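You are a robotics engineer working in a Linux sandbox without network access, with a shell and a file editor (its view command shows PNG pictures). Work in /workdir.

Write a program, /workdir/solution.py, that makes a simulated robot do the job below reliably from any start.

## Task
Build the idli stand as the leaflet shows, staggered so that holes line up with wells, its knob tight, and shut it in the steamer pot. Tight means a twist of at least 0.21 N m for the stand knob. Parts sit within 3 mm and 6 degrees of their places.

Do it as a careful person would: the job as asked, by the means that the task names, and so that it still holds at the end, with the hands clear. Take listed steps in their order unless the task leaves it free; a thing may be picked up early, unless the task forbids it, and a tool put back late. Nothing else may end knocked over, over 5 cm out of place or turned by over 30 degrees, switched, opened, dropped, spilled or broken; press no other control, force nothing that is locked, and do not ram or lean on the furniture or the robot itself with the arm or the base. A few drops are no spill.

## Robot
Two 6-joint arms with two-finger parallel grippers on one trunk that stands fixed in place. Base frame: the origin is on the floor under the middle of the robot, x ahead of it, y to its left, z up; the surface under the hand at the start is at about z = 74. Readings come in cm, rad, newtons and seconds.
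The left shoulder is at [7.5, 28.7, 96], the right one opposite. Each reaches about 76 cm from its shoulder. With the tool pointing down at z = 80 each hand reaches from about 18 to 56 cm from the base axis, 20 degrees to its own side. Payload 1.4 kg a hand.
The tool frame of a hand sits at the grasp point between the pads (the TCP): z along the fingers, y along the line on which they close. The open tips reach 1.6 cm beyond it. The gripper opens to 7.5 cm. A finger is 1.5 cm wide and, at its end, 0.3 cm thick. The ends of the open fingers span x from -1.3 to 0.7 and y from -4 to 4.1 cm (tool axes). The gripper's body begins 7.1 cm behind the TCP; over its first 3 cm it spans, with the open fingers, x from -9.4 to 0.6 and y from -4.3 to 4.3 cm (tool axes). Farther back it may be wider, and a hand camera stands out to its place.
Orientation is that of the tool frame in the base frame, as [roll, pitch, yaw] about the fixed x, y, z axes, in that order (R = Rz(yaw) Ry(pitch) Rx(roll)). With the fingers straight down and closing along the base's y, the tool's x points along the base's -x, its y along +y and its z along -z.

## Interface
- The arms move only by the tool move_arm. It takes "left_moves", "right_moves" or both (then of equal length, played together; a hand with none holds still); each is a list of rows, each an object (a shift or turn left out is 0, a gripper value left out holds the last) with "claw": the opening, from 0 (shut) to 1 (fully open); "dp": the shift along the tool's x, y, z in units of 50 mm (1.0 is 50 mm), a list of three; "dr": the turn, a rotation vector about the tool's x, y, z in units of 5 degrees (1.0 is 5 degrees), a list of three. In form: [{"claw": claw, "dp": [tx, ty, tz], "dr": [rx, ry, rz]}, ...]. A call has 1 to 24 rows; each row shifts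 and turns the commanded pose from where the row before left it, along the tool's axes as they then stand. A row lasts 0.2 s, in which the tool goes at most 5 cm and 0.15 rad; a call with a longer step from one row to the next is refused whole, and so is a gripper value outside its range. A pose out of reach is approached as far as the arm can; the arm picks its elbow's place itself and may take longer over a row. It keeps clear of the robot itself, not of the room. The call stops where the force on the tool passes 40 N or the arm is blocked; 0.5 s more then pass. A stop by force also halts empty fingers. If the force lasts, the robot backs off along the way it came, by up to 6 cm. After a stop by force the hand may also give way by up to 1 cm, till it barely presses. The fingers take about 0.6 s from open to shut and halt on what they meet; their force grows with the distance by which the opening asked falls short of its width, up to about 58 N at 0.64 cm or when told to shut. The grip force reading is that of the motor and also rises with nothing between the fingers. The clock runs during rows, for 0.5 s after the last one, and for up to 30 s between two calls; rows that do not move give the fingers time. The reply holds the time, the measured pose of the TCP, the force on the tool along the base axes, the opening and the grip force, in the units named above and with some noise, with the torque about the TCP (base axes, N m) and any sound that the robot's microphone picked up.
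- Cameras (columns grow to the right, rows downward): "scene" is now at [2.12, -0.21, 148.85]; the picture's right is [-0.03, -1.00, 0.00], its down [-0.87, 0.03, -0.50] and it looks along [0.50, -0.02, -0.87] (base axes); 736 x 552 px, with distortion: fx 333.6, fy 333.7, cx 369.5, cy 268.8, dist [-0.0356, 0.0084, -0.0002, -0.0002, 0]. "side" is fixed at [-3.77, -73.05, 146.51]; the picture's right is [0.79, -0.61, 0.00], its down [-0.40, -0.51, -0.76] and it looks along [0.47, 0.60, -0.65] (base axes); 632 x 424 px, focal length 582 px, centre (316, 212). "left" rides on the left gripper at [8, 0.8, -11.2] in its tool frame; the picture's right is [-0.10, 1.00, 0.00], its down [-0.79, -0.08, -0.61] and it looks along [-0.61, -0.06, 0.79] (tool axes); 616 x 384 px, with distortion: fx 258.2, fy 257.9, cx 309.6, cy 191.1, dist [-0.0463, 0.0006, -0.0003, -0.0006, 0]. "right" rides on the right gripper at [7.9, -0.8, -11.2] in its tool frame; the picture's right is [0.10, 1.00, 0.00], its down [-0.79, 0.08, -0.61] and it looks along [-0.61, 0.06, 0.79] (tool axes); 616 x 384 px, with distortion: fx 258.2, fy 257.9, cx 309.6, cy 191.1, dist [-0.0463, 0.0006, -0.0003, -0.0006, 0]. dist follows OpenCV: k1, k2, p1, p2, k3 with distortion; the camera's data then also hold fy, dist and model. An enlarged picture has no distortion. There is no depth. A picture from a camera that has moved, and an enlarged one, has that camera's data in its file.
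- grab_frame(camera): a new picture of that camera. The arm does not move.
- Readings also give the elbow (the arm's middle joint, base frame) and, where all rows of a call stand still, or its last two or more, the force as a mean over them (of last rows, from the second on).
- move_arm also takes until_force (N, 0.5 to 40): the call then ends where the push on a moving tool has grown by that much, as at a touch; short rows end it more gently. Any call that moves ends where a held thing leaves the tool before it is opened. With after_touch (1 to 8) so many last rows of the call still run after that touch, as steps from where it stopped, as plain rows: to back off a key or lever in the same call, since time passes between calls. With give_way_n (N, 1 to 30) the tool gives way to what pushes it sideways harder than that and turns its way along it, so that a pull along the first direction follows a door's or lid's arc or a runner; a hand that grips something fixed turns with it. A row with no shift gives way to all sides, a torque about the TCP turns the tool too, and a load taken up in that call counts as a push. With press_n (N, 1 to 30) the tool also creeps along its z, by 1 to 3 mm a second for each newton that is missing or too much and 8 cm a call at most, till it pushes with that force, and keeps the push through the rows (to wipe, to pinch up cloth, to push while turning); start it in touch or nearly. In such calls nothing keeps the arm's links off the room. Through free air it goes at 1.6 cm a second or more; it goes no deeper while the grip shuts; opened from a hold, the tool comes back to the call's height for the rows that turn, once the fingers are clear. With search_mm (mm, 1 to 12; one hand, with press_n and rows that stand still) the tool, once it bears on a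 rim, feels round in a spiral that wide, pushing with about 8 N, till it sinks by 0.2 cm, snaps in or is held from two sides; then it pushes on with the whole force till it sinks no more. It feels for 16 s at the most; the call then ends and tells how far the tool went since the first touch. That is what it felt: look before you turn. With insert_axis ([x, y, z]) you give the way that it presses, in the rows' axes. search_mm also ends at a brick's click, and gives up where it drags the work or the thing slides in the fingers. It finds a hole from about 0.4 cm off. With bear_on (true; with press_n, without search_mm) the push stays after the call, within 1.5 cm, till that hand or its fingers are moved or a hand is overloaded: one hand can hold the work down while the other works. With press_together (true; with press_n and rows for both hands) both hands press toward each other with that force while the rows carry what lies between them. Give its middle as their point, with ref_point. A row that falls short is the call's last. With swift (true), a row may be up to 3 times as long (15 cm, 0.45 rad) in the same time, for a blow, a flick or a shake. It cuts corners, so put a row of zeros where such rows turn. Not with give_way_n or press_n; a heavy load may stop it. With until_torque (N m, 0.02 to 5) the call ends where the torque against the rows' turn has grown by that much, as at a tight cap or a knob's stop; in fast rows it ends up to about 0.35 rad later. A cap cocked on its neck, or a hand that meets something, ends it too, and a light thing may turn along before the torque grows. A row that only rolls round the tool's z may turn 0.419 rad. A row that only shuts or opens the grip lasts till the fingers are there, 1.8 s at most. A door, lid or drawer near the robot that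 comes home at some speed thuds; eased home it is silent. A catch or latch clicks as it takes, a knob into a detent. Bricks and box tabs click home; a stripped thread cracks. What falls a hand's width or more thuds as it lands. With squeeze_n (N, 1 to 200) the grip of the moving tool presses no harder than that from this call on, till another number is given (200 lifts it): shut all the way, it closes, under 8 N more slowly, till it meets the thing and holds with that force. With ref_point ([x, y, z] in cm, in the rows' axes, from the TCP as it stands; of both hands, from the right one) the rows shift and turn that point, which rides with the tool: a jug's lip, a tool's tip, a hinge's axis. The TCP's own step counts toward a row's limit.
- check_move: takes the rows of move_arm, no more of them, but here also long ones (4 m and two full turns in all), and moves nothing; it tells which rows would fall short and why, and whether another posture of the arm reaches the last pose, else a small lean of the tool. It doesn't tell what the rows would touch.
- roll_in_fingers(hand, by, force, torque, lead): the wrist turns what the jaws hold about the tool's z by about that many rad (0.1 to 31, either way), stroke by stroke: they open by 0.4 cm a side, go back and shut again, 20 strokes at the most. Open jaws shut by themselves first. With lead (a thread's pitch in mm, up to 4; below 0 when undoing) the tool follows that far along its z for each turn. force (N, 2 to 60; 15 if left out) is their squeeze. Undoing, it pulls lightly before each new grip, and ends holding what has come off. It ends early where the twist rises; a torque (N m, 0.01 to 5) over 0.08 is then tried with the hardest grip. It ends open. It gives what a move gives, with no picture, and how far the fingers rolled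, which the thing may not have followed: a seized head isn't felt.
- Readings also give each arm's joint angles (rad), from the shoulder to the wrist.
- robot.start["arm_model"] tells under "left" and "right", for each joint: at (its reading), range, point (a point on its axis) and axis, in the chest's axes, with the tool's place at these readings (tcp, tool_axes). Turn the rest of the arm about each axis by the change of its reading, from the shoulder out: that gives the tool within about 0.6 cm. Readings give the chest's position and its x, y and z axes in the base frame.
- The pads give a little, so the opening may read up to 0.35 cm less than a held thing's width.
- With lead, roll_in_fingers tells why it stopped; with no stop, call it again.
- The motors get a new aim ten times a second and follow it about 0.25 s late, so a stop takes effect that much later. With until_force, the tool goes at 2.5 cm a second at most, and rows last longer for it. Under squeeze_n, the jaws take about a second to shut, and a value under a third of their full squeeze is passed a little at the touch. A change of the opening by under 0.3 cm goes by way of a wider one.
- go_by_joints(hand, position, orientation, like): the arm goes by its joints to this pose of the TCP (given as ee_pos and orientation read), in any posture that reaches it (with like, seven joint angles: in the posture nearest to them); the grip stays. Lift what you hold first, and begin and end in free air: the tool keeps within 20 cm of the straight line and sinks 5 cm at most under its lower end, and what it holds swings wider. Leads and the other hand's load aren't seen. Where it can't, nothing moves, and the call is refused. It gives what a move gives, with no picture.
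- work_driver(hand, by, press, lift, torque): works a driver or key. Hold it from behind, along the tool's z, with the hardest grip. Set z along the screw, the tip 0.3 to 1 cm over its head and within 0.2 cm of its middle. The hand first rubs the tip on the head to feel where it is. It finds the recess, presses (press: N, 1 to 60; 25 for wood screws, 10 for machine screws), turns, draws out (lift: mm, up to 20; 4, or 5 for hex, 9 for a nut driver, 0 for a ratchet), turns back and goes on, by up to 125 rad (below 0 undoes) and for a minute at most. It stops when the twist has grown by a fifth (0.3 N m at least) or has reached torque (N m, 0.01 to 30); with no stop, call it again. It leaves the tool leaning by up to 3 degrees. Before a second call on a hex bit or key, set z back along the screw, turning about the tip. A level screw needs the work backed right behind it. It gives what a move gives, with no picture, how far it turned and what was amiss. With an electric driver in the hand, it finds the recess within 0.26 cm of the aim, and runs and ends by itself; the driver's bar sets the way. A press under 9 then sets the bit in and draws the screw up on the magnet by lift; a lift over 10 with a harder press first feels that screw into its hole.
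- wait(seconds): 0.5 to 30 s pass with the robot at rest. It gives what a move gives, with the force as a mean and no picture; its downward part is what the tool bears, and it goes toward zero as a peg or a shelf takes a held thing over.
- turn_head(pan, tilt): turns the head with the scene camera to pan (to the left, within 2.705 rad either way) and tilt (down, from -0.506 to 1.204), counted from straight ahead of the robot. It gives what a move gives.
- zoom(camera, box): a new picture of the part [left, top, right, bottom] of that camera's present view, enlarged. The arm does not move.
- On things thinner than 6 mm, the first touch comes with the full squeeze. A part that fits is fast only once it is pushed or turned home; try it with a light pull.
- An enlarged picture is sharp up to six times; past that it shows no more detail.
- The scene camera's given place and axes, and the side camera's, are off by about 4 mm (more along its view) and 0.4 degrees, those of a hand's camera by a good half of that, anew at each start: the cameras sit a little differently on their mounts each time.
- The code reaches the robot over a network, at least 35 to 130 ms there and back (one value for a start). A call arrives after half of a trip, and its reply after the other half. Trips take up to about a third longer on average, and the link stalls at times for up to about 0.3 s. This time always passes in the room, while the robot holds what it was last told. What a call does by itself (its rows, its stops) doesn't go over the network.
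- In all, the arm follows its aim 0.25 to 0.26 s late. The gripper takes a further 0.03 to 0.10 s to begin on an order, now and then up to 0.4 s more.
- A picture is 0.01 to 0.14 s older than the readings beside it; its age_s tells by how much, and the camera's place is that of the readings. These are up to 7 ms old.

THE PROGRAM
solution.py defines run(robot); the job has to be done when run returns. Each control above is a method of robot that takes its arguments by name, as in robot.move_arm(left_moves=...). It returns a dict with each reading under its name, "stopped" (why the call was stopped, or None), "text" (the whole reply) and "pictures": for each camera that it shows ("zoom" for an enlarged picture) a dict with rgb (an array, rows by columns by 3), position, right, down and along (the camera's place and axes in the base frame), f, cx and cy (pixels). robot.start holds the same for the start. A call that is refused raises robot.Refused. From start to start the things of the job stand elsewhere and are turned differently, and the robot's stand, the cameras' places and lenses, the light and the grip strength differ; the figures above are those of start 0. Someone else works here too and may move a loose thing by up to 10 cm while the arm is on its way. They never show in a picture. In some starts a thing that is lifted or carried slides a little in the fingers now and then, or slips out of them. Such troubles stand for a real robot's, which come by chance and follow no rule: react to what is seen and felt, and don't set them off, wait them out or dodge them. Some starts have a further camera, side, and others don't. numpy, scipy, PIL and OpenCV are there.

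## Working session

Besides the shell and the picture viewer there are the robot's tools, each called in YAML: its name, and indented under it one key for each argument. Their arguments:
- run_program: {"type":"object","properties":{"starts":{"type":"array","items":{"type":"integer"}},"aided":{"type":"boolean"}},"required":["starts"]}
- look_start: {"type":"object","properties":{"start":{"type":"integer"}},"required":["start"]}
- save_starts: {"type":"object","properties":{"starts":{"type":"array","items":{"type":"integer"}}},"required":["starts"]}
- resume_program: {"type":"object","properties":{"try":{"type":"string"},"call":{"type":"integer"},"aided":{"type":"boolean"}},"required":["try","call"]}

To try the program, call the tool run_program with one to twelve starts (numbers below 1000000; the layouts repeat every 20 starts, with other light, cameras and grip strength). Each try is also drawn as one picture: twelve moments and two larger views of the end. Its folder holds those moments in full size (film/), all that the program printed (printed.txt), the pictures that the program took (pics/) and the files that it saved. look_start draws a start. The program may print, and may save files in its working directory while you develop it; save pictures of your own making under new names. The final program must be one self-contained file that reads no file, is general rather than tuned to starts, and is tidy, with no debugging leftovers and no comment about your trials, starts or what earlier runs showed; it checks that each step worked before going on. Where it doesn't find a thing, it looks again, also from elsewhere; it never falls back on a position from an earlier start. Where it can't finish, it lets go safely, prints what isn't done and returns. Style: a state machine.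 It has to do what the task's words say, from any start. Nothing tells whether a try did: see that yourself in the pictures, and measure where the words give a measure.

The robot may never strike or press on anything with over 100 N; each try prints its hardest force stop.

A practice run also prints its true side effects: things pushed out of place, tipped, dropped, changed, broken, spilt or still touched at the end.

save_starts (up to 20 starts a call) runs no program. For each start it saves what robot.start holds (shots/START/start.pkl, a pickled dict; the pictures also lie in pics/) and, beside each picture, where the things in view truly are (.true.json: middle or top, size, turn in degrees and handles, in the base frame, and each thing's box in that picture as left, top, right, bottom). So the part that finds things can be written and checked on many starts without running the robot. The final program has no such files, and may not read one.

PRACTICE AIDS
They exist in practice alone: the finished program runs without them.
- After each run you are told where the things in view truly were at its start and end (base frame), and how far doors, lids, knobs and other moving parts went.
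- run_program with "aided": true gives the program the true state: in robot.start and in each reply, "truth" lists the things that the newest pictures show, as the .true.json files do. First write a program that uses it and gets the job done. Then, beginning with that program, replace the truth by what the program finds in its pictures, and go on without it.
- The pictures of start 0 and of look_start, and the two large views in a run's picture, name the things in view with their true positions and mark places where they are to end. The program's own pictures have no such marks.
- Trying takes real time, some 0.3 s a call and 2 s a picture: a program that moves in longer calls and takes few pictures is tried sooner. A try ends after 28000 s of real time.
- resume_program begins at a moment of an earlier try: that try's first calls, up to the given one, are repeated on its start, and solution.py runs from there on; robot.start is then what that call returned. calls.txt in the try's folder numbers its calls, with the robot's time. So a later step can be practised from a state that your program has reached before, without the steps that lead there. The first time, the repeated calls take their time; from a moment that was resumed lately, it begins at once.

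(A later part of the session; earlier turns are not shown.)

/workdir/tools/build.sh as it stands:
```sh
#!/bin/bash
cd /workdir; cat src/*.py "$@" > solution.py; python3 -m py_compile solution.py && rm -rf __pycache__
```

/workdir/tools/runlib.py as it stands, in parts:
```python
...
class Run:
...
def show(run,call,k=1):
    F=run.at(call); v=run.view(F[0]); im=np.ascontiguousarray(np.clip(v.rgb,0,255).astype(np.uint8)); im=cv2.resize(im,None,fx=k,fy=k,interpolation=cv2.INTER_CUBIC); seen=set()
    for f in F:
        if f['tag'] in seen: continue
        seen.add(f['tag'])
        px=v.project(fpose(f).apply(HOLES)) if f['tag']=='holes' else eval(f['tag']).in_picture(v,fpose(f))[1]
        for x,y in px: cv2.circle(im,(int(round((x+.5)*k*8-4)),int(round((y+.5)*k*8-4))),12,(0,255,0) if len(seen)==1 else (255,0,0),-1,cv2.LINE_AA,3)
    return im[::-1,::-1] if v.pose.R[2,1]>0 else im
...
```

run_program:
  starts: [221,222,223,228,229,232,233,234,235,236,237,239]
  aided: false

```text
start 221: the program ran to its end; ended at 885 s after 754 calls; force stops 0; side effects: none; picture: runs/032_start221/film.png
truly, at the start (base frame, cm): idli stand middle [45.0, -13.8, 82.1], turned -1.0 degrees; spacer sleeve middle [23.2, -13.9, 75.0], turned 116.0 degrees; idli plate middle [32.8, 24.0, 75.5], turned -93.0 degrees; spacer sleeve middle [36.5, -9.0, 75.0], turned -84.0 degrees; idli plate middle [31.8, 6.0, 75.5], turned -68.0 degrees; spacer sleeve middle [29.3, -15.1, 75.0], turned 170.0 degrees; idli plate middle [50.8, 23.1, 75.5], turned -133.0 degrees; spacer sleeve middle [27.2, -40.1, 75.0], turned -3.0 degrees; idli plate middle [49.9, 5.0, 75.5], turned -83.0 degrees; steamer pot middle [49.7, -37.0, 81.8], turned -45.0 degrees; steamer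 lid middle [33.2, -50.5, 77.8], turned -90.0 degrees; stand knob middle [21.2, -31.0, 75.6], turned -94.0 degrees; orange tray middle [29.7, -28.5, 74.5], turned -90.0 degrees; teal tray middle [41.3, 14.5, 74.5], turned -93.0 degrees; leaflet middle [72.3, -13.8, 87.3], turned -90.0 degrees
truly, at the end (base frame, cm): idli stand middle [49.9, -37.1, 82.5], turned -77.0 degrees; spacer sleeve middle [49.8, -37.1, 83.6], turned -32.0 degrees; idli plate middle [49.9, -37.0, 84.7], turned 173.0 degrees; spacer sleeve middle [49.9, -37.1, 77.0], turned -179.0 degrees; idli plate middle [49.9, -37.1, 78.1], turned 173.0 degrees; spacer sleeve middle [49.9, -37.2, 80.3], turned 28.0 degrees; idli plate middle [49.9, -37.0, 88.0], turned 112.0 degrees; spacer sleeve middle [49.9, -37.0, 86.9], turned 1.0 degrees; idli plate middle [49.8, -37.1, 81.4], turned -127.0 degrees; steamer pot middle [49.7, -37.0, 81.8], turned -45.0 degrees; steamer lid middle [49.6, -36.9, 92.6], turned -48.0 degrees; stand knob middle [49.9, -37.1, 90.8], turned 173.0 degrees; orange tray middle [29.7, -28.5, 74.5], turned -90.0 degrees
The stand is built, its knob is tight and it is shut in the pot.

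start 222: the program ran to its end; ended at 753 s after 607 calls; force stops 0; side effects: none; picture: runs/032_start222/film.png
truly, at the start (base frame, cm): idli stand middle [47.9, -14.3, 82.1], turned 173.0 degrees; spacer sleeve middle [24.0, -8.5, 75.0], turned 149.0 degrees; idli plate middle [32.1, 24.4, 75.5], turned -92.0 degrees; spacer sleeve middle [25.9, -19.0, 75.0], turned 74.0 degrees; idli plate middle [31.4, 6.3, 75.5], turned -67.0 degrees; spacer sleeve middle [35.5, -10.8, 75.0], turned 166.0 degrees; idli plate middle [57.2, 30.5, 75.4], turned -98.0 degrees; spacer sleeve middle [38.3, -6.2, 75.0], turned -99.0 degrees; idli plate middle [49.5, 5.6, 75.5], turned -82.0 degrees; steamer pot middle [49.7, -37.0, 81.8], turned -45.0 degrees; steamer lid middle [33.2, -50.5, 77.8], turned -90.0 degrees; stand knob middle [37.6, -18.6, 75.6], turned 156.0 degrees; teal tray middle [40.8, 15.0, 74.5], turned -92.0 degrees; orange tray middle [28.2, -30.3, 74.5], turned -92.0 degrees; leaflet middle [72.1, -14.1, 87.3], turned -89.0 degrees
truly, at the end (base frame, cm): idli stand middle [49.7, -36.8, 82.5], turned -144.0 degrees; spacer sleeve middle [49.7, -36.9, 83.6], turned 131.0 degrees; idli plate middle [49.7, -36.9, 84.7], turned -90.0 degrees; spacer sleeve middle [49.7, -36.9, 86.9], turned 61.0 degrees; idli plate middle [49.7, -36.9, 78.1], turned -89.0 degrees; spacer sleeve middle [49.7, -36.9, 80.3], turned 167.0 degrees; idli plate middle [49.7, -36.9, 88.0], turned -150.0 degrees; spacer sleeve middle [49.7, -36.8, 77.0], turned -80.0 degrees; idli plate middle [49.7, -36.9, 81.4], turned -29.0 degrees; steamer pot middle [49.7, -37.0, 81.8], turned -45.0 degrees; steamer lid middle [49.7, -36.9, 92.6], turned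 -48.0 degrees; stand knob middle [49.7, -36.8, 90.8], turned 167.0 degrees; orange tray middle [28.2, -30.3, 74.5], turned -92.0 degrees
The stand is built, its knob is tight and it is shut in the pot.

start 223: the program ran to its end; ended at 1024 s after 877 calls; force stops 0; side effects: none; picture: runs/032_start223/film.png
truly, at the start (base frame, cm): idli stand middle [47.3, 3.8, 82.1], turned 5.0 degrees; spacer sleeve middle [37.6, -10.6, 75.0], turned -61.0 degrees; idli plate middle [47.0, 39.9, 75.5], turned -91.0 degrees; spacer sleeve middle [36.1, -22.2, 75.0], turned 161.0 degrees; idli plate middle [46.6, 21.8, 75.5], turned -66.0 degrees; spacer sleeve middle [60.0, 2.3, 75.0], turned -139.0 degrees; idli plate middle [65.1, 39.6, 75.5], turned -131.0 degrees; spacer sleeve middle [43.7, -25.4, 75.0], turned 113.0 degrees; idli plate middle [64.7, 21.5, 75.5], turned -81.0 degrees; steamer pot middle [64.7, -22.0, 81.8], turned -45.0 degrees; steamer lid middle [47.6, -33.9, 78.4], turned -90.0 degrees; stand knob middle [37.2, 3.9, 75.6], turned 168.0 degrees; orange tray middle [44.7, -13.5, 74.5], turned -90.0 degrees; teal tray middle [55.9, 30.7, 74.5], turned -91.0 degrees
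truly, at the end (base frame, cm): idli stand middle [63.6, -16.6, 82.5], turned 49.0 degrees; spacer sleeve middle [63.6, -16.5, 80.3], turned -2.0 degrees; idli plate middle [63.5, -16.6, 78.1], turned -119.0 degrees; spacer sleeve middle [63.6, -16.5, 83.6], turned -133.0 degrees; idli plate middle [63.5, -16.6, 81.4], turned -60.0 degrees; spacer sleeve middle [63.6, -16.6, 77.0], turned -87.0 degrees; idli plate middle [63.5, -16.6, 84.7], turned -121.0 degrees; spacer sleeve middle [63.6, -16.6, 86.9], turned -171.0 degrees; idli plate middle [63.6, -16.5, 88.0], turned -62.0 degrees; steamer pot middle [63.5, -16.7, 81.8], turned -45.0 degrees; steamer lid middle [63.5, -16.7, 92.5], turned -57.0 degrees; stand knob middle [63.6, -16.6, 90.8], turned 122.0 degrees
Looking again: the plate has slipped out of the fingers.
The stand is built, its knob is tight and it is shut in the pot.

start 228: the program ran to its end; ended at 878 s after 720 calls; force stops 0; side effects: none; picture: runs/032_start228/film.png
truly, at the start (base frame, cm): idli stand middle [39.0, -7.3, 82.1], turned -8.0 degrees; spacer sleeve middle [19.8, -8.4, 75.0], turned 18.0 degrees; idli plate middle [26.3, 30.5, 75.5], turned -91.0 degrees; spacer sleeve middle [23.1, -14.1, 75.0], turned -50.0 degrees; idli plate middle [25.9, 12.4, 75.5], turned -66.0 degrees; spacer sleeve middle [49.9, -9.9, 75.0], turned 154.0 degrees; idli plate middle [44.4, 30.2, 75.5], turned -131.0 degrees; spacer sleeve middle [24.9, -30.8, 75.4], turned -79.0 degrees; idli plate middle [44.0, 12.1, 75.5], turned -81.0 degrees; steamer pot middle [44.7, -32.0, 81.8], turned -45.0 degrees; steamer lid middle [28.2, -45.5, 77.8], turned -90.0 degrees; stand knob middle [27.6, -1.6, 75.6],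 turned 161.0 degrees; teal tray middle [35.1, 21.3, 74.5], turned -91.0 degrees; orange tray middle [23.3, -23.6, 74.5], turned -95.0 degrees; leaflet middle [67.0, -7.1, 87.3], turned -90.0 degrees; paste cup middle [64.7, 21.5, 77.6], turned -90.0 degrees
truly, at the end (base frame, cm): idli stand middle [44.6, -32.1, 82.5], turned -116.0 degrees; spacer sleeve middle [44.7, -32.1, 80.3], turned 0.0 degrees; idli plate middle [44.6, -32.0, 88.0], turned -15.0 degrees; spacer sleeve middle [44.6, -32.1, 83.6], turned -117.0 degrees; idli plate middle [44.6, -32.0, 84.7], turned 166.0 degrees; spacer sleeve middle [44.7, -32.0, 77.0], turned 55.0 degrees; idli plate middle [44.7, -32.1, 81.4], turned 106.0 degrees; spacer sleeve middle [44.6, -32.1, 86.9], turned 129.0 degrees; idli plate middle [44.7, -32.0, 78.1], turned 167.0 degrees; steamer pot middle [44.7, -32.0, 81.8], turned -45.0 degrees; steamer lid middle [44.6, -32.0, 92.6], turned -13.0 degrees; stand knob middle [44.6, -32.1, 90.8], turned 37.0 degrees; orange tray middle [23.3, -23.6, 74.5], turned -95.0 degrees; teal tray middle [35.1, 21.3, 74.5], turned -91.0 degrees
Looking again: the plate is not where it was.
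The stand is built, its knob is tight and it is shut in the pot.

start 229: the program ran to its end; ended at 853 s after 811 calls; force stops 0; side effects: none; picture: runs/032_start229/film.png
truly, at the start (base frame, cm): idli stand middle [45.8, -3.8, 82.1], turned 170.0 degrees; spacer sleeve middle [29.8, -0.9, 75.0], turned -8.0 degrees; idli plate middle [31.6, 32.1, 75.5], turned -90.0 degrees; spacer sleeve middle [56.4, -5.4, 75.0], turned 161.0 degrees; idli plate middle [29.3, 13.7, 75.5], turned -84.0 degrees; spacer sleeve middle [24.0, -2.0, 75.0], turned 50.0 degrees; idli plate middle [49.7, 32.1, 75.5], turned -130.0 degrees; spacer sleeve middle [35.4, -0.3, 75.0], turned 120.0 degrees; idli plate middle [49.8, 14.0, 75.5], turned -80.0 degrees; steamer pot middle [49.7, -27.0, 81.8], turned -45.0 degrees; steamer lid middle [33.2, -40.5, 77.8], turned -90.0 degrees; stand knob middle [30.6, -17.2, 76.0], turned 167.0 degrees; orange tray middle [29.7, -18.5, 74.5], turned -90.0 degrees; teal tray middle [40.7, 23.0, 74.5], turned -90.0 degrees; leaflet middle [71.9, -2.1, 87.3], turned -91.0 degrees; paste cup middle [69.7, 26.5, 77.6], turned -90.0 degrees
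truly, at the end (base frame, cm): idli stand middle [49.7, -26.8, 82.5], turned -7.0 degrees; spacer sleeve middle [49.6, -26.8, 80.3], turned 152.0 degrees; idli plate middle [49.7, -26.8, 88.0], turned 16.0 degrees; spacer sleeve middle [49.7, -26.8, 77.0], turned -9.0 degrees; idli plate middle [49.7, -26.8, 84.7], turned 77.0 degrees; spacer sleeve middle [49.7, -26.8, 86.9], turned -86.0 degrees; idli plate middle [49.7, -26.9, 81.4], turned 17.0 degrees; spacer sleeve middle [49.6, -26.8, 83.6], turned -63.0 degrees; idli plate middle [49.7, -26.9, 78.1], turned 77.0 degrees; steamer pot middle [49.7, -27.0, 81.8], turned -45.0 degrees; steamer lid middle [49.6, -26.9, 92.6], turned -35.0 degrees; stand knob middle [49.7, -26.8, 90.8], turned -25.0 degrees; orange tray middle [29.7, -18.5, 74.5], turned -90.0 degrees; teal tray middle [40.7, 23.0, 74.5], turned -90.0 degrees
The stand is built, its knob is tight and it is shut in the pot.

start 232: the program ran to its end; ended at 836 s after 767 calls; force stops 0; side effects: none; picture: runs/032_start232/film.png
truly, at the start (base frame, cm): idli stand middle [35.5, 8.7, 82.1], turned 83.0 degrees; spacer sleeve middle [33.7, -20.6, 75.0], turned 26.0 degrees; idli plate middle [37.9, 45.3, 75.5], turned -91.0 degrees; spacer sleeve middle [26.2, 5.7, 75.0], turned 74.0 degrees; idli plate middle [37.7, 27.2, 75.5], turned -66.0 degrees; spacer sleeve middle [26.4, -5.9, 75.0], turned 161.0 degrees; idli plate middle [56.0, 45.1, 75.5], turned -131.0 degrees; spacer sleeve middle [54.3, 2.3, 75.0], turned -155.0 degrees; idli plate middle [55.8, 27.0, 75.5], turned -81.0 degrees; steamer pot middle [54.7, -17.0, 81.8], turned -45.0 degrees; steamer lid middle [37.6, -29.0, 78.4], turned -93.0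 degrees; stand knob middle [26.4, 1.7, 75.6], turned -1.0 degrees; orange tray middle [34.7, -8.5, 74.5], turned -90.0 degrees; teal tray middle [46.8, 36.2, 74.5], turned -91.0 degrees
truly, at the end (base frame, cm): idli stand middle [54.7, -16.9, 82.5], turned 174.0 degrees; spacer sleeve middle [54.7, -16.9, 83.6], turned 150.0 degrees; idli plate middle [54.6, -16.9, 81.4], turned -78.0 degrees; spacer sleeve middle [54.7, -16.8, 77.0], turned -150.0 degrees; idli plate middle [54.7, -16.9, 88.0], turned 40.0 degrees; spacer sleeve middle [54.7, -16.9, 80.3], turned -67.0 degrees; idli plate middle [54.7, -16.9, 78.1], turned -138.0 degrees; spacer sleeve middle [54.7, -16.9, 86.9], turned -42.0 degrees; idli plate middle [54.7, -16.9, 84.7], turned -19.0 degrees; steamer pot middle [54.7, -17.0, 81.8], turned -45.0 degrees; steamer lid middle [54.6, -17.0, 92.6], turned -66.0 degrees; stand knob middle [54.7, -16.9, 90.8], turned 30.0 degrees; teal tray middle [46.8, 36.2, 74.5], turned -91.0 degrees
Looking again: the plate has slipped out of the fingers.
Looking again: the plate is not where it was.
The stand is built, its knob is tight and it is shut in the pot.

start 233: the program ran to its end; ended at 879 s after 777 calls; force stops 0; side effects: none; picture: runs/032_start233/film.png
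truly, at the start (base frame, cm): idli stand middle [48.1, -9.3, 82.1], turned -91.0 degrees; idli plate middle [37.4, 32.1, 75.5], turned -93.0 degrees; spacer sleeve middle [61.1, -10.7, 75.0], turned -146.0 degrees; idli plate middle [36.6, 14.0, 75.5], turned -68.0 degrees; spacer sleeve middle [33.7, -4.6, 75.0], turned -162.0 degrees; idli plate middle [55.8, 38.0, 75.5], turned 101.0 degrees; spacer sleeve middle [38.3, -10.1, 75.0], turned 89.0 degrees; idli plate middle [54.6, 13.1, 75.5], turned -83.0 degrees; steamer pot middle [54.7, -32.0, 81.8], turned -45.0 degrees; steamer lid middle [36.3, -45.1, 77.8], turned -88.0 degrees; stand knob middle [26.8, -17.7, 75.6], turned 45.0 degrees; orange tray middle [34.7, -23.5, 74.5], turned -90.0 degrees; teal tray middle [46.0, 22.6, 74.5], turned -93.0 degrees
truly, at the end (base frame, cm): idli stand middle [54.8, -32.0, 82.5], turned -45.0 degrees; idli plate middle [54.7, -32.0, 81.4], turned -112.0 degrees; idli plate middle [54.7, -32.1, 78.1], turned -51.0 degrees; spacer sleeve middle [54.8, -32.1, 80.3], turned -131.0 degrees; idli plate middle [54.7, -32.1, 88.0], turned 126.0 degrees; spacer sleeve middle [54.8, -32.1, 86.9], turned 157.0 degrees; idli plate middle [54.7, -32.0, 84.7], turned -53.0 degrees; steamer pot middle [54.7, -32.0, 81.8], turned -45.0 degrees; steamer lid middle [54.7, -31.9, 92.6], turned -38.0 degrees; stand knob middle [54.8, -32.0, 90.8], turned 16.0 degrees; orange tray middle [34.7, -23.5, 74.5], turned -90.0 degrees
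Looking again: the plate has slipped out of the fingers.
Looking again: the lid is not where it was.
The stand is built, its knob is tight and it is shut in the pot.

start 234: the program ran to its end; ended at 821 s after 646 calls; force stops 0; side effects: none; picture: runs/032_start234/film.png
truly, at the start (base frame, cm): idli stand middle [51.0, 5.2, 82.1], turned 78.0 degrees; spacer sleeve middle [44.1, -4.3, 75.0], turned 132.0 degrees; idli plate middle [36.4, 41.4, 75.5], turned -93.0 degrees; spacer sleeve middle [38.5, 8.1, 75.0], turned -11.0 degrees; idli plate middle [35.5, 23.3, 75.5], turned -68.0 degrees; spacer sleeve middle [38.4, -3.8, 75.0], turned -158.0 degrees; idli plate middle [54.5, 40.5, 75.5], turned -133.0 degrees; spacer sleeve middle [28.5, -0.3, 75.0], turned 48.0 degrees; idli plate middle [53.6, 22.4, 75.5], turned -83.0 degrees; steamer pot middle [54.7, -22.0, 81.8], turned -45.0 degrees; steamer lid middle [38.2, -35.5, 77.8], turned -90.0 degrees; stand knob middle [29.0, -14.9, 76.0], turned 70.0 degrees; orange tray middle [33.2, -15.4, 74.5], turned -94.0 degrees; teal tray middle [45.0, 31.9, 74.5], turned -93.0 degrees
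truly, at the end (base frame, cm): idli stand middle [53.3, -14.3, 82.5], turned -34.0 degrees; spacer sleeve middle [53.2, -14.2, 83.6], turned 32.0 degrees; idli plate middle [53.3, -14.2, 88.0], turned 117.0 degrees; spacer sleeve middle [53.3, -14.3, 77.0], turned -118.0 degrees; idli plate middle [53.3, -14.2, 84.7], turned 177.0 degrees; spacer sleeve middle [53.3, -14.3, 80.3], turned 106.0 degrees; idli plate middle [53.3, -14.2, 78.1], turned 58.0 degrees; spacer sleeve middle [53.3, -14.2, 86.9], turned -29.0 degrees; idli plate middle [53.3, -14.2, 81.4], turned 117.0 degrees; steamer pot middle [53.2, -14.3, 81.8], turned -46.0 degrees; steamer lid middle [53.1, -14.3, 92.6], turned -47.0 degrees; stand knob middle [53.3, -14.3, 90.8], turned -48.0 degrees; teal tray middle [45.0, 31.9, 74.5], turned -93.0 degrees
The stand is built, its knob is tight and it is shut in the pot.

start 235: the program ran to its end; ended at 720 s after 611 calls; force stops 0; side effects: none; picture: runs/032_start235/film.png
truly, at the start (base frame, cm): idli stand middle [39.9, -11.8, 82.1], turned 173.0 degrees; spacer sleeve middle [19.7, -9.4, 75.0], turned -114.0 degrees; idli plate middle [25.0, 24.4, 75.5], turned -90.0 degrees; spacer sleeve middle [48.8, -19.2, 75.0], turned -85.0 degrees; idli plate middle [25.1, 6.3, 75.5], turned -65.0 degrees; spacer sleeve middle [53.1, -15.5, 75.0], turned 144.0 degrees; idli plate middle [43.1, 24.4, 75.5], turned -130.0 degrees; spacer sleeve middle [29.2, -16.3, 75.0], turned -158.0 degrees; idli plate middle [43.2, 6.3, 75.5], turned -80.0 degrees; steamer pot middle [44.7, -37.0, 81.8], turned -45.0 degrees; steamer lid middle [28.2, -50.5, 77.8], turned -90.0 degrees; stand knob middle [22.8, -15.6, 75.6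], turned 46.0 degrees; orange tray middle [23.7, -29.9, 74.5], turned -91.0 degrees; teal tray middle [34.1, 15.3, 74.5], turned -90.0 degrees; leaflet middle [67.1, -14.1, 87.3], turned -90.0 degrees; paste cup middle [64.7, 16.5, 77.6], turned -90.0 degrees
truly, at the end (base frame, cm): idli stand middle [44.6, -36.8, 82.5], turned 66.0 degrees; spacer sleeve middle [44.6, -36.9, 86.9], turned -129.0 degrees; idli plate middle [44.6, -36.8, 88.0], turned 126.0 degrees; spacer sleeve middle [44.5, -36.8, 77.0], turned -180.0 degrees; idli plate middle [44.6, -36.8, 81.4], turned 126.0 degrees; spacer sleeve middle [44.6, -36.8, 83.6], turned 34.0 degrees; idli plate middle [44.6, -36.8, 84.7], turned 66.0 degrees; spacer sleeve middle [44.6, -36.9, 80.3], turned 107.0 degrees; idli plate middle [44.6, -36.8, 78.1], turned -173.0 degrees; steamer pot middle [44.7, -37.0, 81.8], turned -45.0 degrees; steamer lid middle [44.6, -36.9, 92.6], turned -27.0 degrees; stand knob middle [44.6, -36.8, 90.8], turned -25.0 degrees; orange tray middle [23.7, -29.9, 74.5], turned -91.0 degrees
The stand is built, its knob is tight and it is shut in the pot.

start 236: the program ran to its end; ended at 808 s after 732 calls; force stops 0; side effects: none; picture: runs/032_start236/film.png
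truly, at the start (base frame, cm): idli stand middle [55.5, 0.4, 82.1], turned -179.0 degrees; spacer sleeve middle [29.8, -29.5, 75.0], turned -35.0 degrees; idli plate middle [35.2, 40.2, 75.5], turned -89.0 degrees; spacer sleeve middle [40.3, -2.5, 75.0], turned -92.0 degrees; idli plate middle [35.5, 22.1, 75.5], turned -64.0 degrees; spacer sleeve middle [41.5, 2.8, 75.0], turned 77.0 degrees; idli plate middle [53.3, 40.5, 75.5], turned -129.0 degrees; spacer sleeve middle [30.4, -18.7, 75.4], turned 150.0 degrees; idli plate middle [53.6, 22.4, 75.5], turned -79.0 degrees; steamer pot middle [54.7, -22.0, 81.8], turned -45.0 degrees; steamer lid middle [37.9, -34.1, 78.4], turned -91.0 degrees; stand knob middle [31.8, 2.2, 75.6], turned 173.0 degrees; orange tray middle [34.7, -13.5, 74.5], turned -90.0 degrees; teal tray middle [44.4, 31.3, 74.5], turned -89.0 degrees
truly, at the end (base frame, cm): idli stand middle [54.8, -22.0, 82.5], turned 57.0 degrees; idli plate middle [54.8, -22.0, 88.0], turned 57.0 degrees; spacer sleeve middle [54.8, -22.0, 80.3], turned 155.0 degrees; idli plate middle [54.8, -22.0, 84.7], turned 117.0 degrees; spacer sleeve middle [54.8, -22.0, 77.0], turned -42.0 degrees; idli plate middle [54.8, -22.0, 81.4], turned 58.0 degrees; spacer sleeve middle [54.8, -22.0, 83.6], turned 46.0 degrees; idli plate middle [54.8, -22.0, 78.1], turned 119.0 degrees; steamer pot middle [54.7, -22.0, 81.8], turned -45.0 degrees; steamer lid middle [54.7, -22.0, 92.5], turned -75.0 degrees; stand knob middle [54.8, -22.0, 90.8], turned 36.0 degrees; teal tray middle [44.4, 31.3, 74.5], turned -89.0 degrees
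The stand is built, its knob is tight and it is shut in the pot.

start 237: the program ran to its end; ended at 789 s after 630 calls; force stops 0; side effects: none; picture: runs/032_start237/film.png
truly, at the start (base frame, cm): idli stand middle [47.1, -11.0, 82.1], turned -77.0 degrees; spacer sleeve middle [27.6, -26.1, 75.0], turned 148.0 degrees; idli plate middle [38.1, 27.2, 75.5], turned -91.0 degrees; spacer sleeve middle [33.5, -4.6, 75.0], turned -133.0 degrees; idli plate middle [37.7, 9.1, 75.5], turned -66.0 degrees; spacer sleeve middle [36.6, -9.0, 75.0], turned 144.0 degrees; idli plate middle [56.2, 26.7, 75.5], turned -131.0 degrees; spacer sleeve middle [31.8, -11.6, 75.0], turned 46.0 degrees; idli plate middle [55.7, 8.6, 75.5], turned -81.0 degrees; steamer pot middle [54.7, -37.0, 81.8], turned -45.0 degrees; steamer lid middle [38.2, -50.5, 77.8], turned -90.0 degrees; stand knob middle [26.8, -18.9, 75.6], turned -142.0 degrees; orange tray middle [34.7, -28.5, 74.5], turned -90.0 degrees; teal tray middle [46.9, 17.9, 74.5], turned -91.0 degrees
truly, at the end (base frame, cm): idli stand middle [54.6, -37.1, 82.5], turned -20.0 degrees; spacer sleeve middle [54.6, -37.1, 86.9], turned 156.0 degrees; idli plate middle [54.5, -37.1, 81.4], turned -97.0 degrees; spacer sleeve middle [54.7, -37.2, 77.0], turned -95.0 degrees; idli plate middle [54.6, -37.2, 78.1], turned -37.0 degrees; spacer sleeve middle [54.6, -37.2, 80.3], turned -140.0 degrees; idli plate middle [54.6, -37.1, 88.0], turned -99.0 degrees; spacer sleeve middle [54.7, -37.1, 83.6], turned 75.0 degrees; idli plate middle [54.6, -37.1, 84.7], turned -38.0 degrees; steamer pot middle [54.7, -37.0, 81.8], turned -45.0 degrees; steamer lid middle [54.7, -36.9, 92.6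], turned -51.0 degrees; stand knob middle [54.6, -37.1, 90.8], turned -178.0 degrees; orange tray middle [34.7, -28.5, 74.5], turned -90.0 degrees
The stand is built, its knob is tight and it is shut in the pot.

start 239: the program ran to its end; ended at 896 s after 725 calls; force stops 0; side effects: none; picture: runs/032_start239/film.png
truly, at the start (base frame, cm): idli stand middle [47.1, -8.3, 82.1], turned 160.0 degrees; spacer sleeve middle [35.1, -11.3, 75.0], turned 2.0 degrees; idli plate middle [30.2, 29.5, 75.5], turned -88.0 degrees; idli plate middle [30.9, 11.4, 75.5], turned -63.0 degrees; spacer sleeve middle [34.4, -3.9, 75.0], turned -41.0 degrees; idli plate middle [48.3, 30.2, 75.5], turned -128.0 degrees; spacer sleeve middle [29.2, -20.2, 75.4], turned -155.0 degrees; idli plate middle [49.0, 12.1, 75.5], turned -78.0 degrees; steamer pot middle [49.7, -32.0, 81.8], turned -45.0 degrees; steamer lid middle [33.2, -45.5, 77.8], turned -90.0 degrees; stand knob middle [27.3, -11.5, 75.6], turned 111.0 degrees; orange tray middle [28.6, -24.1, 74.5], turned -91.0 degrees; teal tray middle [39.6, 20.8, 74.5], turned -88.0 degrees
truly, at the end (base frame, cm): idli stand middle [49.6, -31.9, 82.5], turned 41.0 degrees; spacer sleeve middle [49.6, -31.9, 80.3], turned -111.0 degrees; idli plate middle [49.6, -31.9, 88.0], turned 84.0 degrees; idli plate middle [49.6, -31.8, 78.1], turned 146.0 degrees; spacer sleeve middle [49.6, -31.9, 77.0], turned -173.0 degrees; idli plate middle [49.7, -31.8, 81.4], turned 85.0 degrees; spacer sleeve middle [49.6, -31.9, 86.9], turned 65.0 degrees; idli plate middle [49.7, -31.9, 84.7], turned 145.0 degrees; steamer pot middle [49.7, -32.0, 81.8], turned -45.0 degrees; steamer lid middle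 [49.6, -32.0, 92.6], turned -50.0 degrees; stand knob middle [49.6, -31.9, 90.8], turned -86.0 degrees; orange tray middle [28.6, -24.1, 74.5], turned -91.0 degrees
Looking again: the plate is not where it was.
The stand is built, its knob is tight and it is shut in the pot.
```

```bash
cd /workdir; for d in runs/032_start*; do echo "=== $d"; grep -v ' fit' $d/log.txt | grep -E "^  ! |^== recover|^== search|^== set_aside|^== draw_near|^== restagger|^== put_in_pot|^== cover|^== tighten|^       pot " | cut -c1-150 | awk '{printf "%s | ", $0} END {print ""}' | sed -E 's/ real [0-9]+ cpu [0-9]+//g; s/ +/ /g' | cut -c1-1100; grep -v ' fit' $d/log.txt | sed -n '/^== tighten/,/^== look/p' | grep "turn -8" | sed -E 's/.*T \[(.*)\]/\1/' | awk '{printf "%s ", $3} END {print ""}'; done
```

```text
=== runs/032_start221
 pot [ 49.1 -35.83 73.91] yaw 0 lean 1.2 | pot [ 50.22 -36.11 73.97] yaw 0 lean 0.5 | == set_aside call 324 t 345 | == tighten call 491 t 636 | == put_in_pot call 525 t 674 | == put_in_pot call 578 t 729 | == put_in_pot call 615 t 763 | == put_in_pot call 650 t 795 | == put_in_pot call 687 t 829 | == cover call 721 t 859 | 
0.3 0.31 0.33 0.39 0.4 0.46 
=== runs/032_start222
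 pot [ 49.27 -37.21 73.87] yaw 0 lean 0.4 | == tighten call 485 t 635 | == put_in_pot call 516 t 672 | == cover call 562 t 717 | 
0.35 0.39 0.51 
=== runs/032_start223
 pot [ 65.39 -22.26 74.65] yaw -0 lean 1.0 | ! 132 move_arm stopped in row 9 (left hand): the held thing left the tool; the commanded pose is now the measured one ['stopped in row 9 (left hand) | == recover call 132 t 141 the plate has slipped out of the fingers | pot [ 63.67 -16.98 74.03] yaw 0 lean 0.3 | == set_aside call 374 t 369 | == draw_near call 514 t 515 | == draw_near call 537 t 540 | == tighten call 644 t 780 | == put_in_pot call 681 t 824 | == put_in_pot call 719 t 869 | == put_in_pot call 765 t 917 | == put_in_pot call 804 t 956 | == cover call 840 t 993 | 
0.25 0.24 0.31 0.28 0.32 0.38 0.45 0.46 
=== runs/032_start228
 pot [ 44.62 -31.85 74.53] yaw 0 lean 0.2 | == recover call 306 t 324 the plate is not where it was | == tighten call 540 t 691 | == put_in_pot call 576 t 735 | == put_in_pot call 627 t 789 | == put_in_pot call 656 t 818 | == cover call 695 t 855 | 
0.23 0.23 0.31 0.29 0.45 0.47 0.42 
=== runs/032_start229
 pot [ 49.24 -26.73 73.91] yaw 0 lean 0.4 | == tighten call 532 t 610 | == put_in_pot call 570 t 650 | == put_in_pot call 609 t 688 | == put_in_pot call 654 t 726 | == put_in_pot call 698 t 763 | == put_in_pot call 745 t 803 | == cover call 778 t 829 | 
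0.22 0.31 0.42 0.42 0.42 
=== runs/032_start232
 pot [ 54.89 -16.23 74.98] yaw 0 lean 0.3 | pot [ 54.68 -16.39 73.99] yaw -0 lean 0.1 | == set_aside call 119 t 97 | == search call 145 t 113 | ! 364 move_arm stopped in row 10 (left hand): the held thing left the tool; the commanded pose is now the measured one ['heard: thud', 'stopped in r | == recover call 364 t 335 the plate has slipped out of the fingers | == recover call 609 t 674 the plate is not where it was | == tighten call 636 t 712 | == put_in_pot call 670 t 749 | == cover call 718 t 798 | 
0.16 0.29 0.37 0.41 0.51 
=== runs/032_start233
 pot [ 55.18 -32.1 74.42] yaw 0 lean 0.2 | == set_aside call 119 t 98 | == set_aside call 148 t 133 | ! 448 move_arm stopped in row 9 (left hand): the held thing left the tool; the commanded pose is now the measured one ['stopped in row 9 (left hand) | == recover call 448 t 426 the plate has slipped out of the fingers | == tighten call 619 t 724 | == put_in_pot call 651 t 761 | == put_in_pot call 691 t 804 | == recover call 729 t 836 the lid is not where it was | == cover call 746 t 853 | 
0.37 0.38 0.4 0.47 
=== runs/032_start234
 pot [ 54.09 -21.84 74.84] yaw 0 lean 0.5 | pot [ 54.39 -22.02 74. ] yaw 0 lean 0.2 | pot [ 52.91 -14.27 74.03] yaw 0 lean 0.2 | == draw_near call 401 t 441 | == tighten call 501 t 666 | == put_in_pot call 535 t 707 | == put_in_pot call 580 t 759 | == cover call 610 t 789 | 
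0.14 0.23 0.28 0.24 0.42 0.43 0.54 
=== runs/032_start235
 pot [ 44.79 -36.32 74.32] yaw 0 lean 0.9 | pot [ 44.2 -36.83 74. ] yaw 0 lean 0.3 | == tighten call 509 t 622 | == put_in_pot call 544 t 660 | == cover call 582 t 697 | 
0.22 0.19 0.25 0.29 0.37 0.52 
=== runs/032_start236
 pot [ 54.76 -21.57 74.46] yaw 0 lean 0.5 | == set_aside call 383 t 344 | == draw_near call 521 t 482 | == tighten call 624 t 703 | == put_in_pot call 659 t 743 | == cover call 694 t 780 | 
0.2 0.16 0.27 0.26 0.33 0.38 0.4 0.45 
=== runs/032_start237
 pot [ 54.31 -37.48 74.5 ] yaw 0 lean 0.2 | == tighten call 512 t 668 | == put_in_pot call 544 t 706 | == cover call 596 t 761 | 
0.47 0.39 0.59 
=== runs/032_start239
 pot [ 50.57 -31.78 73.86] yaw 0 lean 0.3 | == set_aside call 119 t 107 | == recover call 582 t 730 the plate is not where it was | == tighten call 609 t 776 | == put_in_pot call 645 t 819 | == cover call 686 t 862 | 
0.31 0.31 0.32 0.39 0.47 0.49 
```

```bash
cd /workdir && for s in 232 239 228; do echo "=== $s"; grep -B9 -A3 "the plate is not where it was" runs/032_start$s/log.txt | cut -c1-190; done; for s in 223 234; do echo "=== pot $s"; grep -v ' fit' runs/032_start$s/log.txt | grep -E "^== |^       pot |^    (plate|spacer|knob|lid) \[" | cut -c1-120| awk '/^       pot/{n++} {a[NR]=$0} /^       pot/ && (($3+0>-18)||($4+0>-18)) && !d {for(i=NR-7;i<=NR;i++) print a[i]; d=1}'; done
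```

```text
=== 232
    sight plate [35.16  8.98 87.43] off [-0.14 -0.21 -0.3 ] 
    settle 603 [34.9   8.46 90.76] lag [-0.02  0.12 -0.03  0.02  0.06 -0.01] F [ 3.  -3.3  1.1] T [ 0.02 -0.01  0.03] trim [-0.06 -0.06  0.25]
    grip 604 opening 2.82 [34.98  8.46 90.76] lag [-0.1   0.12 -0.02  0.12  0.4   0.16] F [ 0.3 -1.5  0.1] T [0.1  0.03 0.  ]
== screw call 604 t 663 real 1566 cpu 64
    turn -180 605 [35.    9.5  90.64] lag [ 0.59  0.09  0.09  0.38 -1.23 -1.02] F [ 2.  -0.5  2.2] T [-0.06  0.09  0.1 ]
    release 606 opening 5.18 [35.61  9.56 90.63] lag [-0.02  0.03  0.11 -0.09 -0.16 -0.13] F [-1.6  1.  -0.5] T [-0.03  0.07 -0.01]
    turn 180 607 [35.04  8.86 90.7 ] lag [-0.01 -0.07  0.03 -0.07  0.13  0.01] F [ 5.8 -2.7  1.9] T [ 0.    0.07 -0.06]
      fit PLATE.outline pic 608 moved [-0.95 -0.12  0.19] lean 1.4 yaw -69 share 0.37
      fit PLATE.outline pic 609 moved [-0.92 -0.09  0.18] lean 1.6 yaw -69 share 0.41
== recover call 609 t 674 real 1598 cpu 64 the plate is not where it was
    bear 0.0 609 [35.03  8.95 90.69] lag [-0.   -0.16  0.04 -0.14  0.12 -0.14] F [ 5.8 -2.7  1.9] T [ 0.    0.07 -0.06]
    release 610 opening 6.69 [34.89  8.72 90.71] lag [ 0.13  0.07  0.03 -0.11 -0.19 -0.04] F [-0.2  0.1  0.3] T [0.   0.02 0.01]
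    slide 611 [34.96  8.88 93.65] lag [ 0.07 -0.09  0.14 -0.02 -0.11 -0.03] F [-3.1  1.3 -3.3] T [ 0.   -0.05 -0.01]
=== 239
    sight plate [47.69 -9.12 87.02] off [ 0.24 -0.57 -0.24] 
    settle 576 [47.83 -9.54 90.43] lag [-0.02  0.06 -0.11 -0.07 -0.01  0.09] F [9.2 4.4 1.8] T [-0.08  0.01  0.04] trim [-0.22  0.28  0.68]
    grip 577 opening 2.79 [47.76 -9.49 90.63] lag [ 0.05  0.   -0.3  -0.06  0.4   0.09] F [-0.1 -0.6 -0.1] T [ 0.11 -0.14  0.03]
== screw call 577 t 719 real 1673 cpu 58
    turn -160 578 [46.78 -9.05 90.56] lag [ 0.36  0.74 -0.24  1.82 -0.19 -0.89] F [5.5 0.9 5.3] T [-0.06  0.14  0.26]
    release 579 opening 5.19 [47.07 -8.47 90.56] lag [ 0.07  0.16 -0.23 -0.06  0.25  0.06] F [-1.7 -2.2  0.3] T [-0.06  0.01  0.04]
    turn 160 580 [47.61 -8.93 90.56] lag [ 0.06  0.04 -0.24  0.06  0.04  0.27] F [-2.3 -1.3  1.6] T [ 0.04  0.04 -0.05]
      fit PLATE.outline pic 581 moved [-0.51  0.15 -0.3 ] lean 0.9 yaw -53 share 0.37
      fit PLATE.outline pic 582 moved [-0.51  0.19 -0.33] lean 1.0 yaw -54 share 0.39
== recover call 582 t 730 real 1703 cpu 58 the plate is not where it was
    bear 0.0 582 [47.6  -8.96 90.58] lag [ 0.07  0.06 -0.25 -0.03 -0.04  0.28] F [-2.3 -1.3  1.6] T [ 0.04  0.04 -0.05]
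    release 583 opening 6.71 [47.69 -8.84 90.49] lag [-0.02 -0.05 -0.17 -0.02  0.3  -0.17] F [ 0.9 -0.1  0.7] T [ 0.03  0.01 -0.01]
    slide 584 [47.69 -8.9  93.77] lag [-0.01  0.01  0.01 -0.    0.12  0.41] F [8.9 2.6 3.6] T [-0.12  0.01 -0.03]
=== 228
== look call 287 t 305 real 686 cpu 35
    state at call 288
    scene tiers 2 top_spacer True covered False plates 2 spacers 1 knob True
       plate [38.75 -6.7  80.82] yaw 5 lean 0.1
== pick call 301 t 311 real 723 cpu 38
    plate [25.77 12.74 75.38] right [46.73 65.2  75.78  0.   16.03] -> thread
    settle 304 [25.82 12.2  78.74] lag [-0.21  0.19  0.04  0.1  -0.11 -0.07] F [-1.4 -0.8  1.4] T [-0.01  0.   -0.03] trim [ 0.32 -0.2  -0.07]
      fit PLATE.outline pic 305 moved [-0.68  0.61  0.11] lean 0.7 yaw -81 share 0.30
      fit PLATE.outline pic 306 moved [-1.95  0.61  0.05] lean 0.3 yaw 22 share 0.53
== recover call 306 t 324 real 737 cpu 39 the plate is not where it was
    bear 0.0 306 [25.8  12.2  78.73] lag [-0.18  0.19  0.05  0.07 -0.13 -0.07] F [-1.4 -0.8  1.4] T [-0.01  0.   -0.03]
    release 307 opening 4.80 [25.8  12.15 78.83] lag [-0.18  0.24 -0.05  0.35 -0.12 -0.1 ] F [-0.5 -1.8 -0.6] T [ 0.03 -0.06 -0.02]
== look call 307 t 326 real 739 cpu 39
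=== pot 223






== begin call 0 t 0 real 0 cpu 1
       pot [ 65.39 -22.26  74.65] yaw -0 lean 1.0
=== pot 234






== begin call 0 t 0 real 0 cpu 1
       pot [ 54.09 -21.84  74.84] yaw 0 lean 0.5
```

```bash
cd /workdir && for s in 232 239; do echo "=== $s"; sed -n '/the plate is not where it was/,/^== tighten/p' runs/032_start$s/log.txt | grep -E "^==|fit|sight|turn|plate" | cut -c1-150; done; echo; for d in runs/032_start* runs/030_start*; do echo -n "$d: "; sed -n '/^== reach_knob/,/^== tighten/p' $d/log.txt | grep "fit PLATE.outline" | sed -E 's/.*share //' | tr '\n' ' '; echo; done; for s in 223 234; do echo "== $s"; grep -v ' fit' runs/032_start$s/log.txt | grep -E "^== |^       pot |^    (plate|spacer|knob|lid) \[" | cut -c1-110 | grep -B6 -E "^       pot \[ *(63.67|52.91)"; done
```

```text
=== 232
== recover call 609 t 674 real 1598 cpu 64 the plate is not where it was
== look call 611 t 677 real 1602 cpu 64
    scene tiers 4 top_spacer False covered False plates 0 spacers 0 knob False
       plate [34.63  9.2  87.47] yaw 50 lean 0.1
== reach_knob call 621 t 681 real 1621 cpu 65
      fit PLATE.outline pic 623 moved [-0.05 -0.04 -0.1 ] lean 0.5 yaw 50 share 0.84
    sight plate [34.58  9.17 87.37] off [-0.05 -0.04 -0.1 ] 
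    turn 90 625 [34.31  8.8  90.43] lag [ 0.01 -0.02  0.29 -0.35  0.13  0.12] F [ 3.5 -2.1  0.3] T [ 0.    0.05 -0.04]
      fit PLATE.outline pic 626 moved [-0.15 -0.09  0.39] lean 1.5 yaw 52 share 0.42
    sight plate [34.45  9.1  87.81] off [-0.15 -0.09  0.39] 
== screw call 629 t 696 real 1643 cpu 66
    turn -180 630 [34.34  9.32 91.11] lag [ 0.55  0.26 -0.    0.45 -1.29 -0.97] F [ 6.5 -5.6  4. ] T [0.1  0.33 0.14]
    turn 180 632 [34.35  8.58 91.14] lag [-0.04  0.2  -0.03 -0.25  0.04 -0.12] F [-2.4  2.7 -1.7] T [-0.04 -0.03 -0.05]
      fit PLATE.outline pic 633 moved [-0.62 -0.31  0.03] lean 0.2 yaw -7 share 0.88
    sight plate [33.98  8.87 87.44] off [-0.62 -0.31  0.03] 
== tighten call 636 t 712 real 1672 cpu 66
=== 239
== recover call 582 t 730 real 1703 cpu 58 the plate is not where it was
== look call 584 t 733 real 1706 cpu 58
    scene tiers 4 top_spacer False covered False plates 0 spacers 0 knob False
       plate [47.27 -9.55 87.43] yaw -35 lean 0.1
== reach_knob call 595 t 743 real 1732 cpu 60
      fit PLATE.outline pic 598 moved [-0.06 -0.18 -0.36] lean 0.8 yaw -35 share 0.90
    sight plate [47.21 -9.73 87.07] off [-0.06 -0.18 -0.36] 
    turn 90 600 [ 47.23 -10.24  90.46] lag [ 0.18  0.26  0.08  0.19 -0.31 -0.2 ] F [-1.9 -0.5 -0.6] T [ 0.02 -0.01 -0.04]
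      fit PLATE.outline pic 601 moved [ 0.06 -0.04 -0.22] lean 0.2 yaw -35 share 0.64
    sight plate [47.3  -9.68 87.03] off [ 0.06 -0.04 -0.22] 
== screw call 604 t 761 real 1758 cpu 60
    turn -180 605 [46.83 -9.64 90.29] lag [ 0.25  0.34  0.03  0.71 -0.71 -1.18] F [-7.6 -5.3  0.2] T [ 0.02 -0.17  0.23]
    turn 180 607 [ 47.22 -10.15  90.19] lag [ 0.19  0.17  0.13  0.39 -0.45  0.08] F [-6.4 -2.8 -2.3] T [ 0.03 -0.04 -0.06]
      fit PLATE.outline pic 608 moved [-0.07 -0.34 -0.21] lean 0.3 yaw -93 share 0.73
    sight plate [47.17 -9.98 87.04] off [-0.07 -0.34 -0.21] 
== tighten call 609 t 776 real 1797 cpu 60

runs/032_start221: 0.85 0.73 0.72 0.71 0.68 0.72 0.73 0.71 0.72 0.70 0.68 0.69 0.69 0.78 
runs/032_start222: 0.81 0.78 0.77 0.77 0.78 0.78 0.75 0.77 0.77 0.77 0.75 0.77 0.75 0.76 0.77 0.75 0.75 0.69 
runs/032_start223: 0.55 0.86 0.88 0.86 0.85 0.88 0.87 0.87 0.88 0.86 0.83 0.88 0.85 0.85 0.82 0.82 0.42 
runs/032_start228: 0.86 0.76 0.72 0.75 0.77 0.75 0.74 0.73 0.71 0.72 0.73 0.72 0.76 0.78 
runs/032_start229: 0.81 0.75 0.78 0.78 0.78 0.73 0.77 0.76 0.70 0.72 0.72 0.75 0.72 0.77 0.73 0.72 0.70 
runs/032_start232: 0.46 0.85 0.83 0.81 0.82 0.82 0.83 0.82 0.82 0.78 0.81 0.80 0.78 0.37 0.41 0.84 0.42 0.88 
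runs/032_start233: 0.86 0.68 0.70 0.67 0.71 0.68 0.68 0.68 0.70 0.68 0.72 0.66 0.70 0.68 0.73 0.68 0.67 
runs/032_start234: 0.79 0.78 0.74 0.75 0.78 0.78 0.77 0.74 0.75 0.73 0.71 0.71 0.78 0.79 
runs/032_start235: 0.82 0.72 0.75 0.72 0.74 0.75 0.72 0.69 0.73 0.72 0.72 0.71 0.73 0.70 
runs/032_start236: 0.47 0.88 0.86 0.81 0.79 0.72 0.74 0.43 0.74 0.74 0.75 0.77 0.77 0.80 
runs/032_start237: 0.80 0.73 0.72 0.75 0.73 0.74 0.75 0.73 0.74 0.76 0.75 0.76 0.78 0.74 0.75 0.76 0.72 0.72 
runs/032_start239: 0.88 0.75 0.71 0.68 0.68 0.69 0.68 0.71 0.73 0.73 0.74 0.72 0.72 0.70 0.70 0.68 0.37 0.39 0.90 0.64 0.73 
runs/030_start200: 0.80 0.62 0.58 0.64 0.62 0.62 0.65 0.64 0.63 0.62 0.62 0.64 0.55 0.28 0.36 0.79 0.62 0.62 
runs/030_start201: 0.87 0.77 0.73 0.73 0.69 0.76 0.72 0.75 0.76 0.70 0.72 0.72 0.72 0.72 0.73 0.69 0.72 
runs/030_start203: 0.71 0.72 0.75 0.74 0.75 0.78 0.78 0.82 0.81 0.79 0.80 0.78 0.78 0.78 0.78 0.75 0.75 
runs/030_start204: 0.85 0.70 0.74 0.69 0.68 0.65 0.69 0.68 0.66 0.69 0.68 0.69 0.68 0.67 0.68 0.68 0.57 
runs/030_start205: 0.79 0.77 0.76 0.76 0.76 0.74 0.73 0.71 0.75 0.76 0.75 0.73 0.72 0.74 0.78 0.76 0.86 
runs/030_start206: 0.81 0.68 0.64 0.64 0.65 0.68 0.66 0.62 0.64 0.63 0.62 0.64 0.65 0.57 
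runs/030_start207: 0.82 0.68 0.66 0.62 0.63 0.61 0.62 0.63 0.62 0.62 0.57 0.62 0.60 0.72 
runs/030_start210: 0.88 0.66 0.64 0.67 0.64 0.67 0.71 0.66 0.72 0.69 0.72 0.69 0.72 0.72 
runs/030_start211: 0.72 0.78 0.75 0.77 0.79 0.78 0.80 0.78 0.72 0.71 0.68 0.71 0.68 0.68 0.68 0.52 0.66 0.23 0.23 0.73 0.69 0.66 
runs/030_start213: 0.87 0.70 0.71 0.68 0.72 0.71 0.71 0.68 0.70 0.72 0.69 0.72 0.64 0.68 0.68 0.68 0.77 
runs/030_start218: 0.84 0.68 0.67 0.67 0.67 0.69 0.68 0.67 0.71 0.71 0.72 0.68 0.67 0.72 
runs/030_start219: 0.86 0.73 0.74 0.75 0.73 0.74 0.72 0.77 0.73 0.72 0.75 0.73 0.73 0.72 0.74 0.75 0.69 
== 223
    plate [65.16 39.39 75.4 ] left [ 59.76   9.04  75.8  -15.04  33.05] -> thread
== thread call 316 t 322 real 739 cpu 34
== look call 334 t 343 real 786 cpu 35
== pick call 349 t 348 real 819 cpu 38
    lid [ 47.44 -33.84  74.7 ] right [42.16 -5.8  80.67  0.4  60.3 ] -> set_aside
== look call 357 t 364 real 831 cpu 38
       pot [ 63.67 -16.98  74.03] yaw 0 lean 0.3
== 234
== thread call 122 t 134 real 286 cpu 17
== look call 135 t 153 real 322 cpu 18
== pick call 149 t 158 real 360 cpu 22
    spacer [38.12 -3.79 74.2 ] left [ 46.68 -46.45  75.3    0.    47.01] -> thread
== thread call 156 t 175 real 374 cpu 22
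== look call 177 t 196 real 421 cpu 23
       pot [ 52.91 -14.27  74.03] yaw 0 lean 0.2
```

```bash
cd /workdir && tools/build.sh && cat > v/s32.py <<'EOF'
exec(open('/workdir/tools/runlib.py').read())
ims=[]
for name,calls in (('032_start232',(602,608,609)),('032_start239',(575,581,582)),('032_start228',(305,306,))):
    r=Run(name)
    for c in calls:
        ims.append(cv2.resize(show(r,c),(512,320)))
ims.append(np.zeros_like(ims[0]))
cv2.imwrite('/workdir/v/s32.png',np.vstack([np.hstack(ims[i:i+3]) for i in (0,3,6)])[...,::-1])
EOF
python3 v/s32.py
```

```text
Traceback (most recent call last):
  File "/workdir/v/s32.py", line 6, in <module>
    ims.append(cv2.resize(show(r,c),(512,320)))
                          ~~~~^^^^^
  File "<string>", line 16, in show
IndexError: list index out of range
```

```bash
cd /workdir && cat > v/s32.py <<'EOF'
exec(open('/workdir/tools/runlib.py').read())
ims=[]
for name,calls in (('032_start232',(608,609,626)),('032_start239',(581,582,601)),('032_start228',(305,306,))):
    r=Run(name)
    for c in calls:
        ims.append(cv2.resize(show(r,c),(512,320)))
ims.append(np.zeros_like(ims[0]))
cv2.imwrite('/workdir/v/s32.png',np.vstack([np.hstack(ims[i:i+3]) for i in (0,3,6)])[...,::-1])
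EOF
python3 v/s32.py
```

```text
(no output)
```

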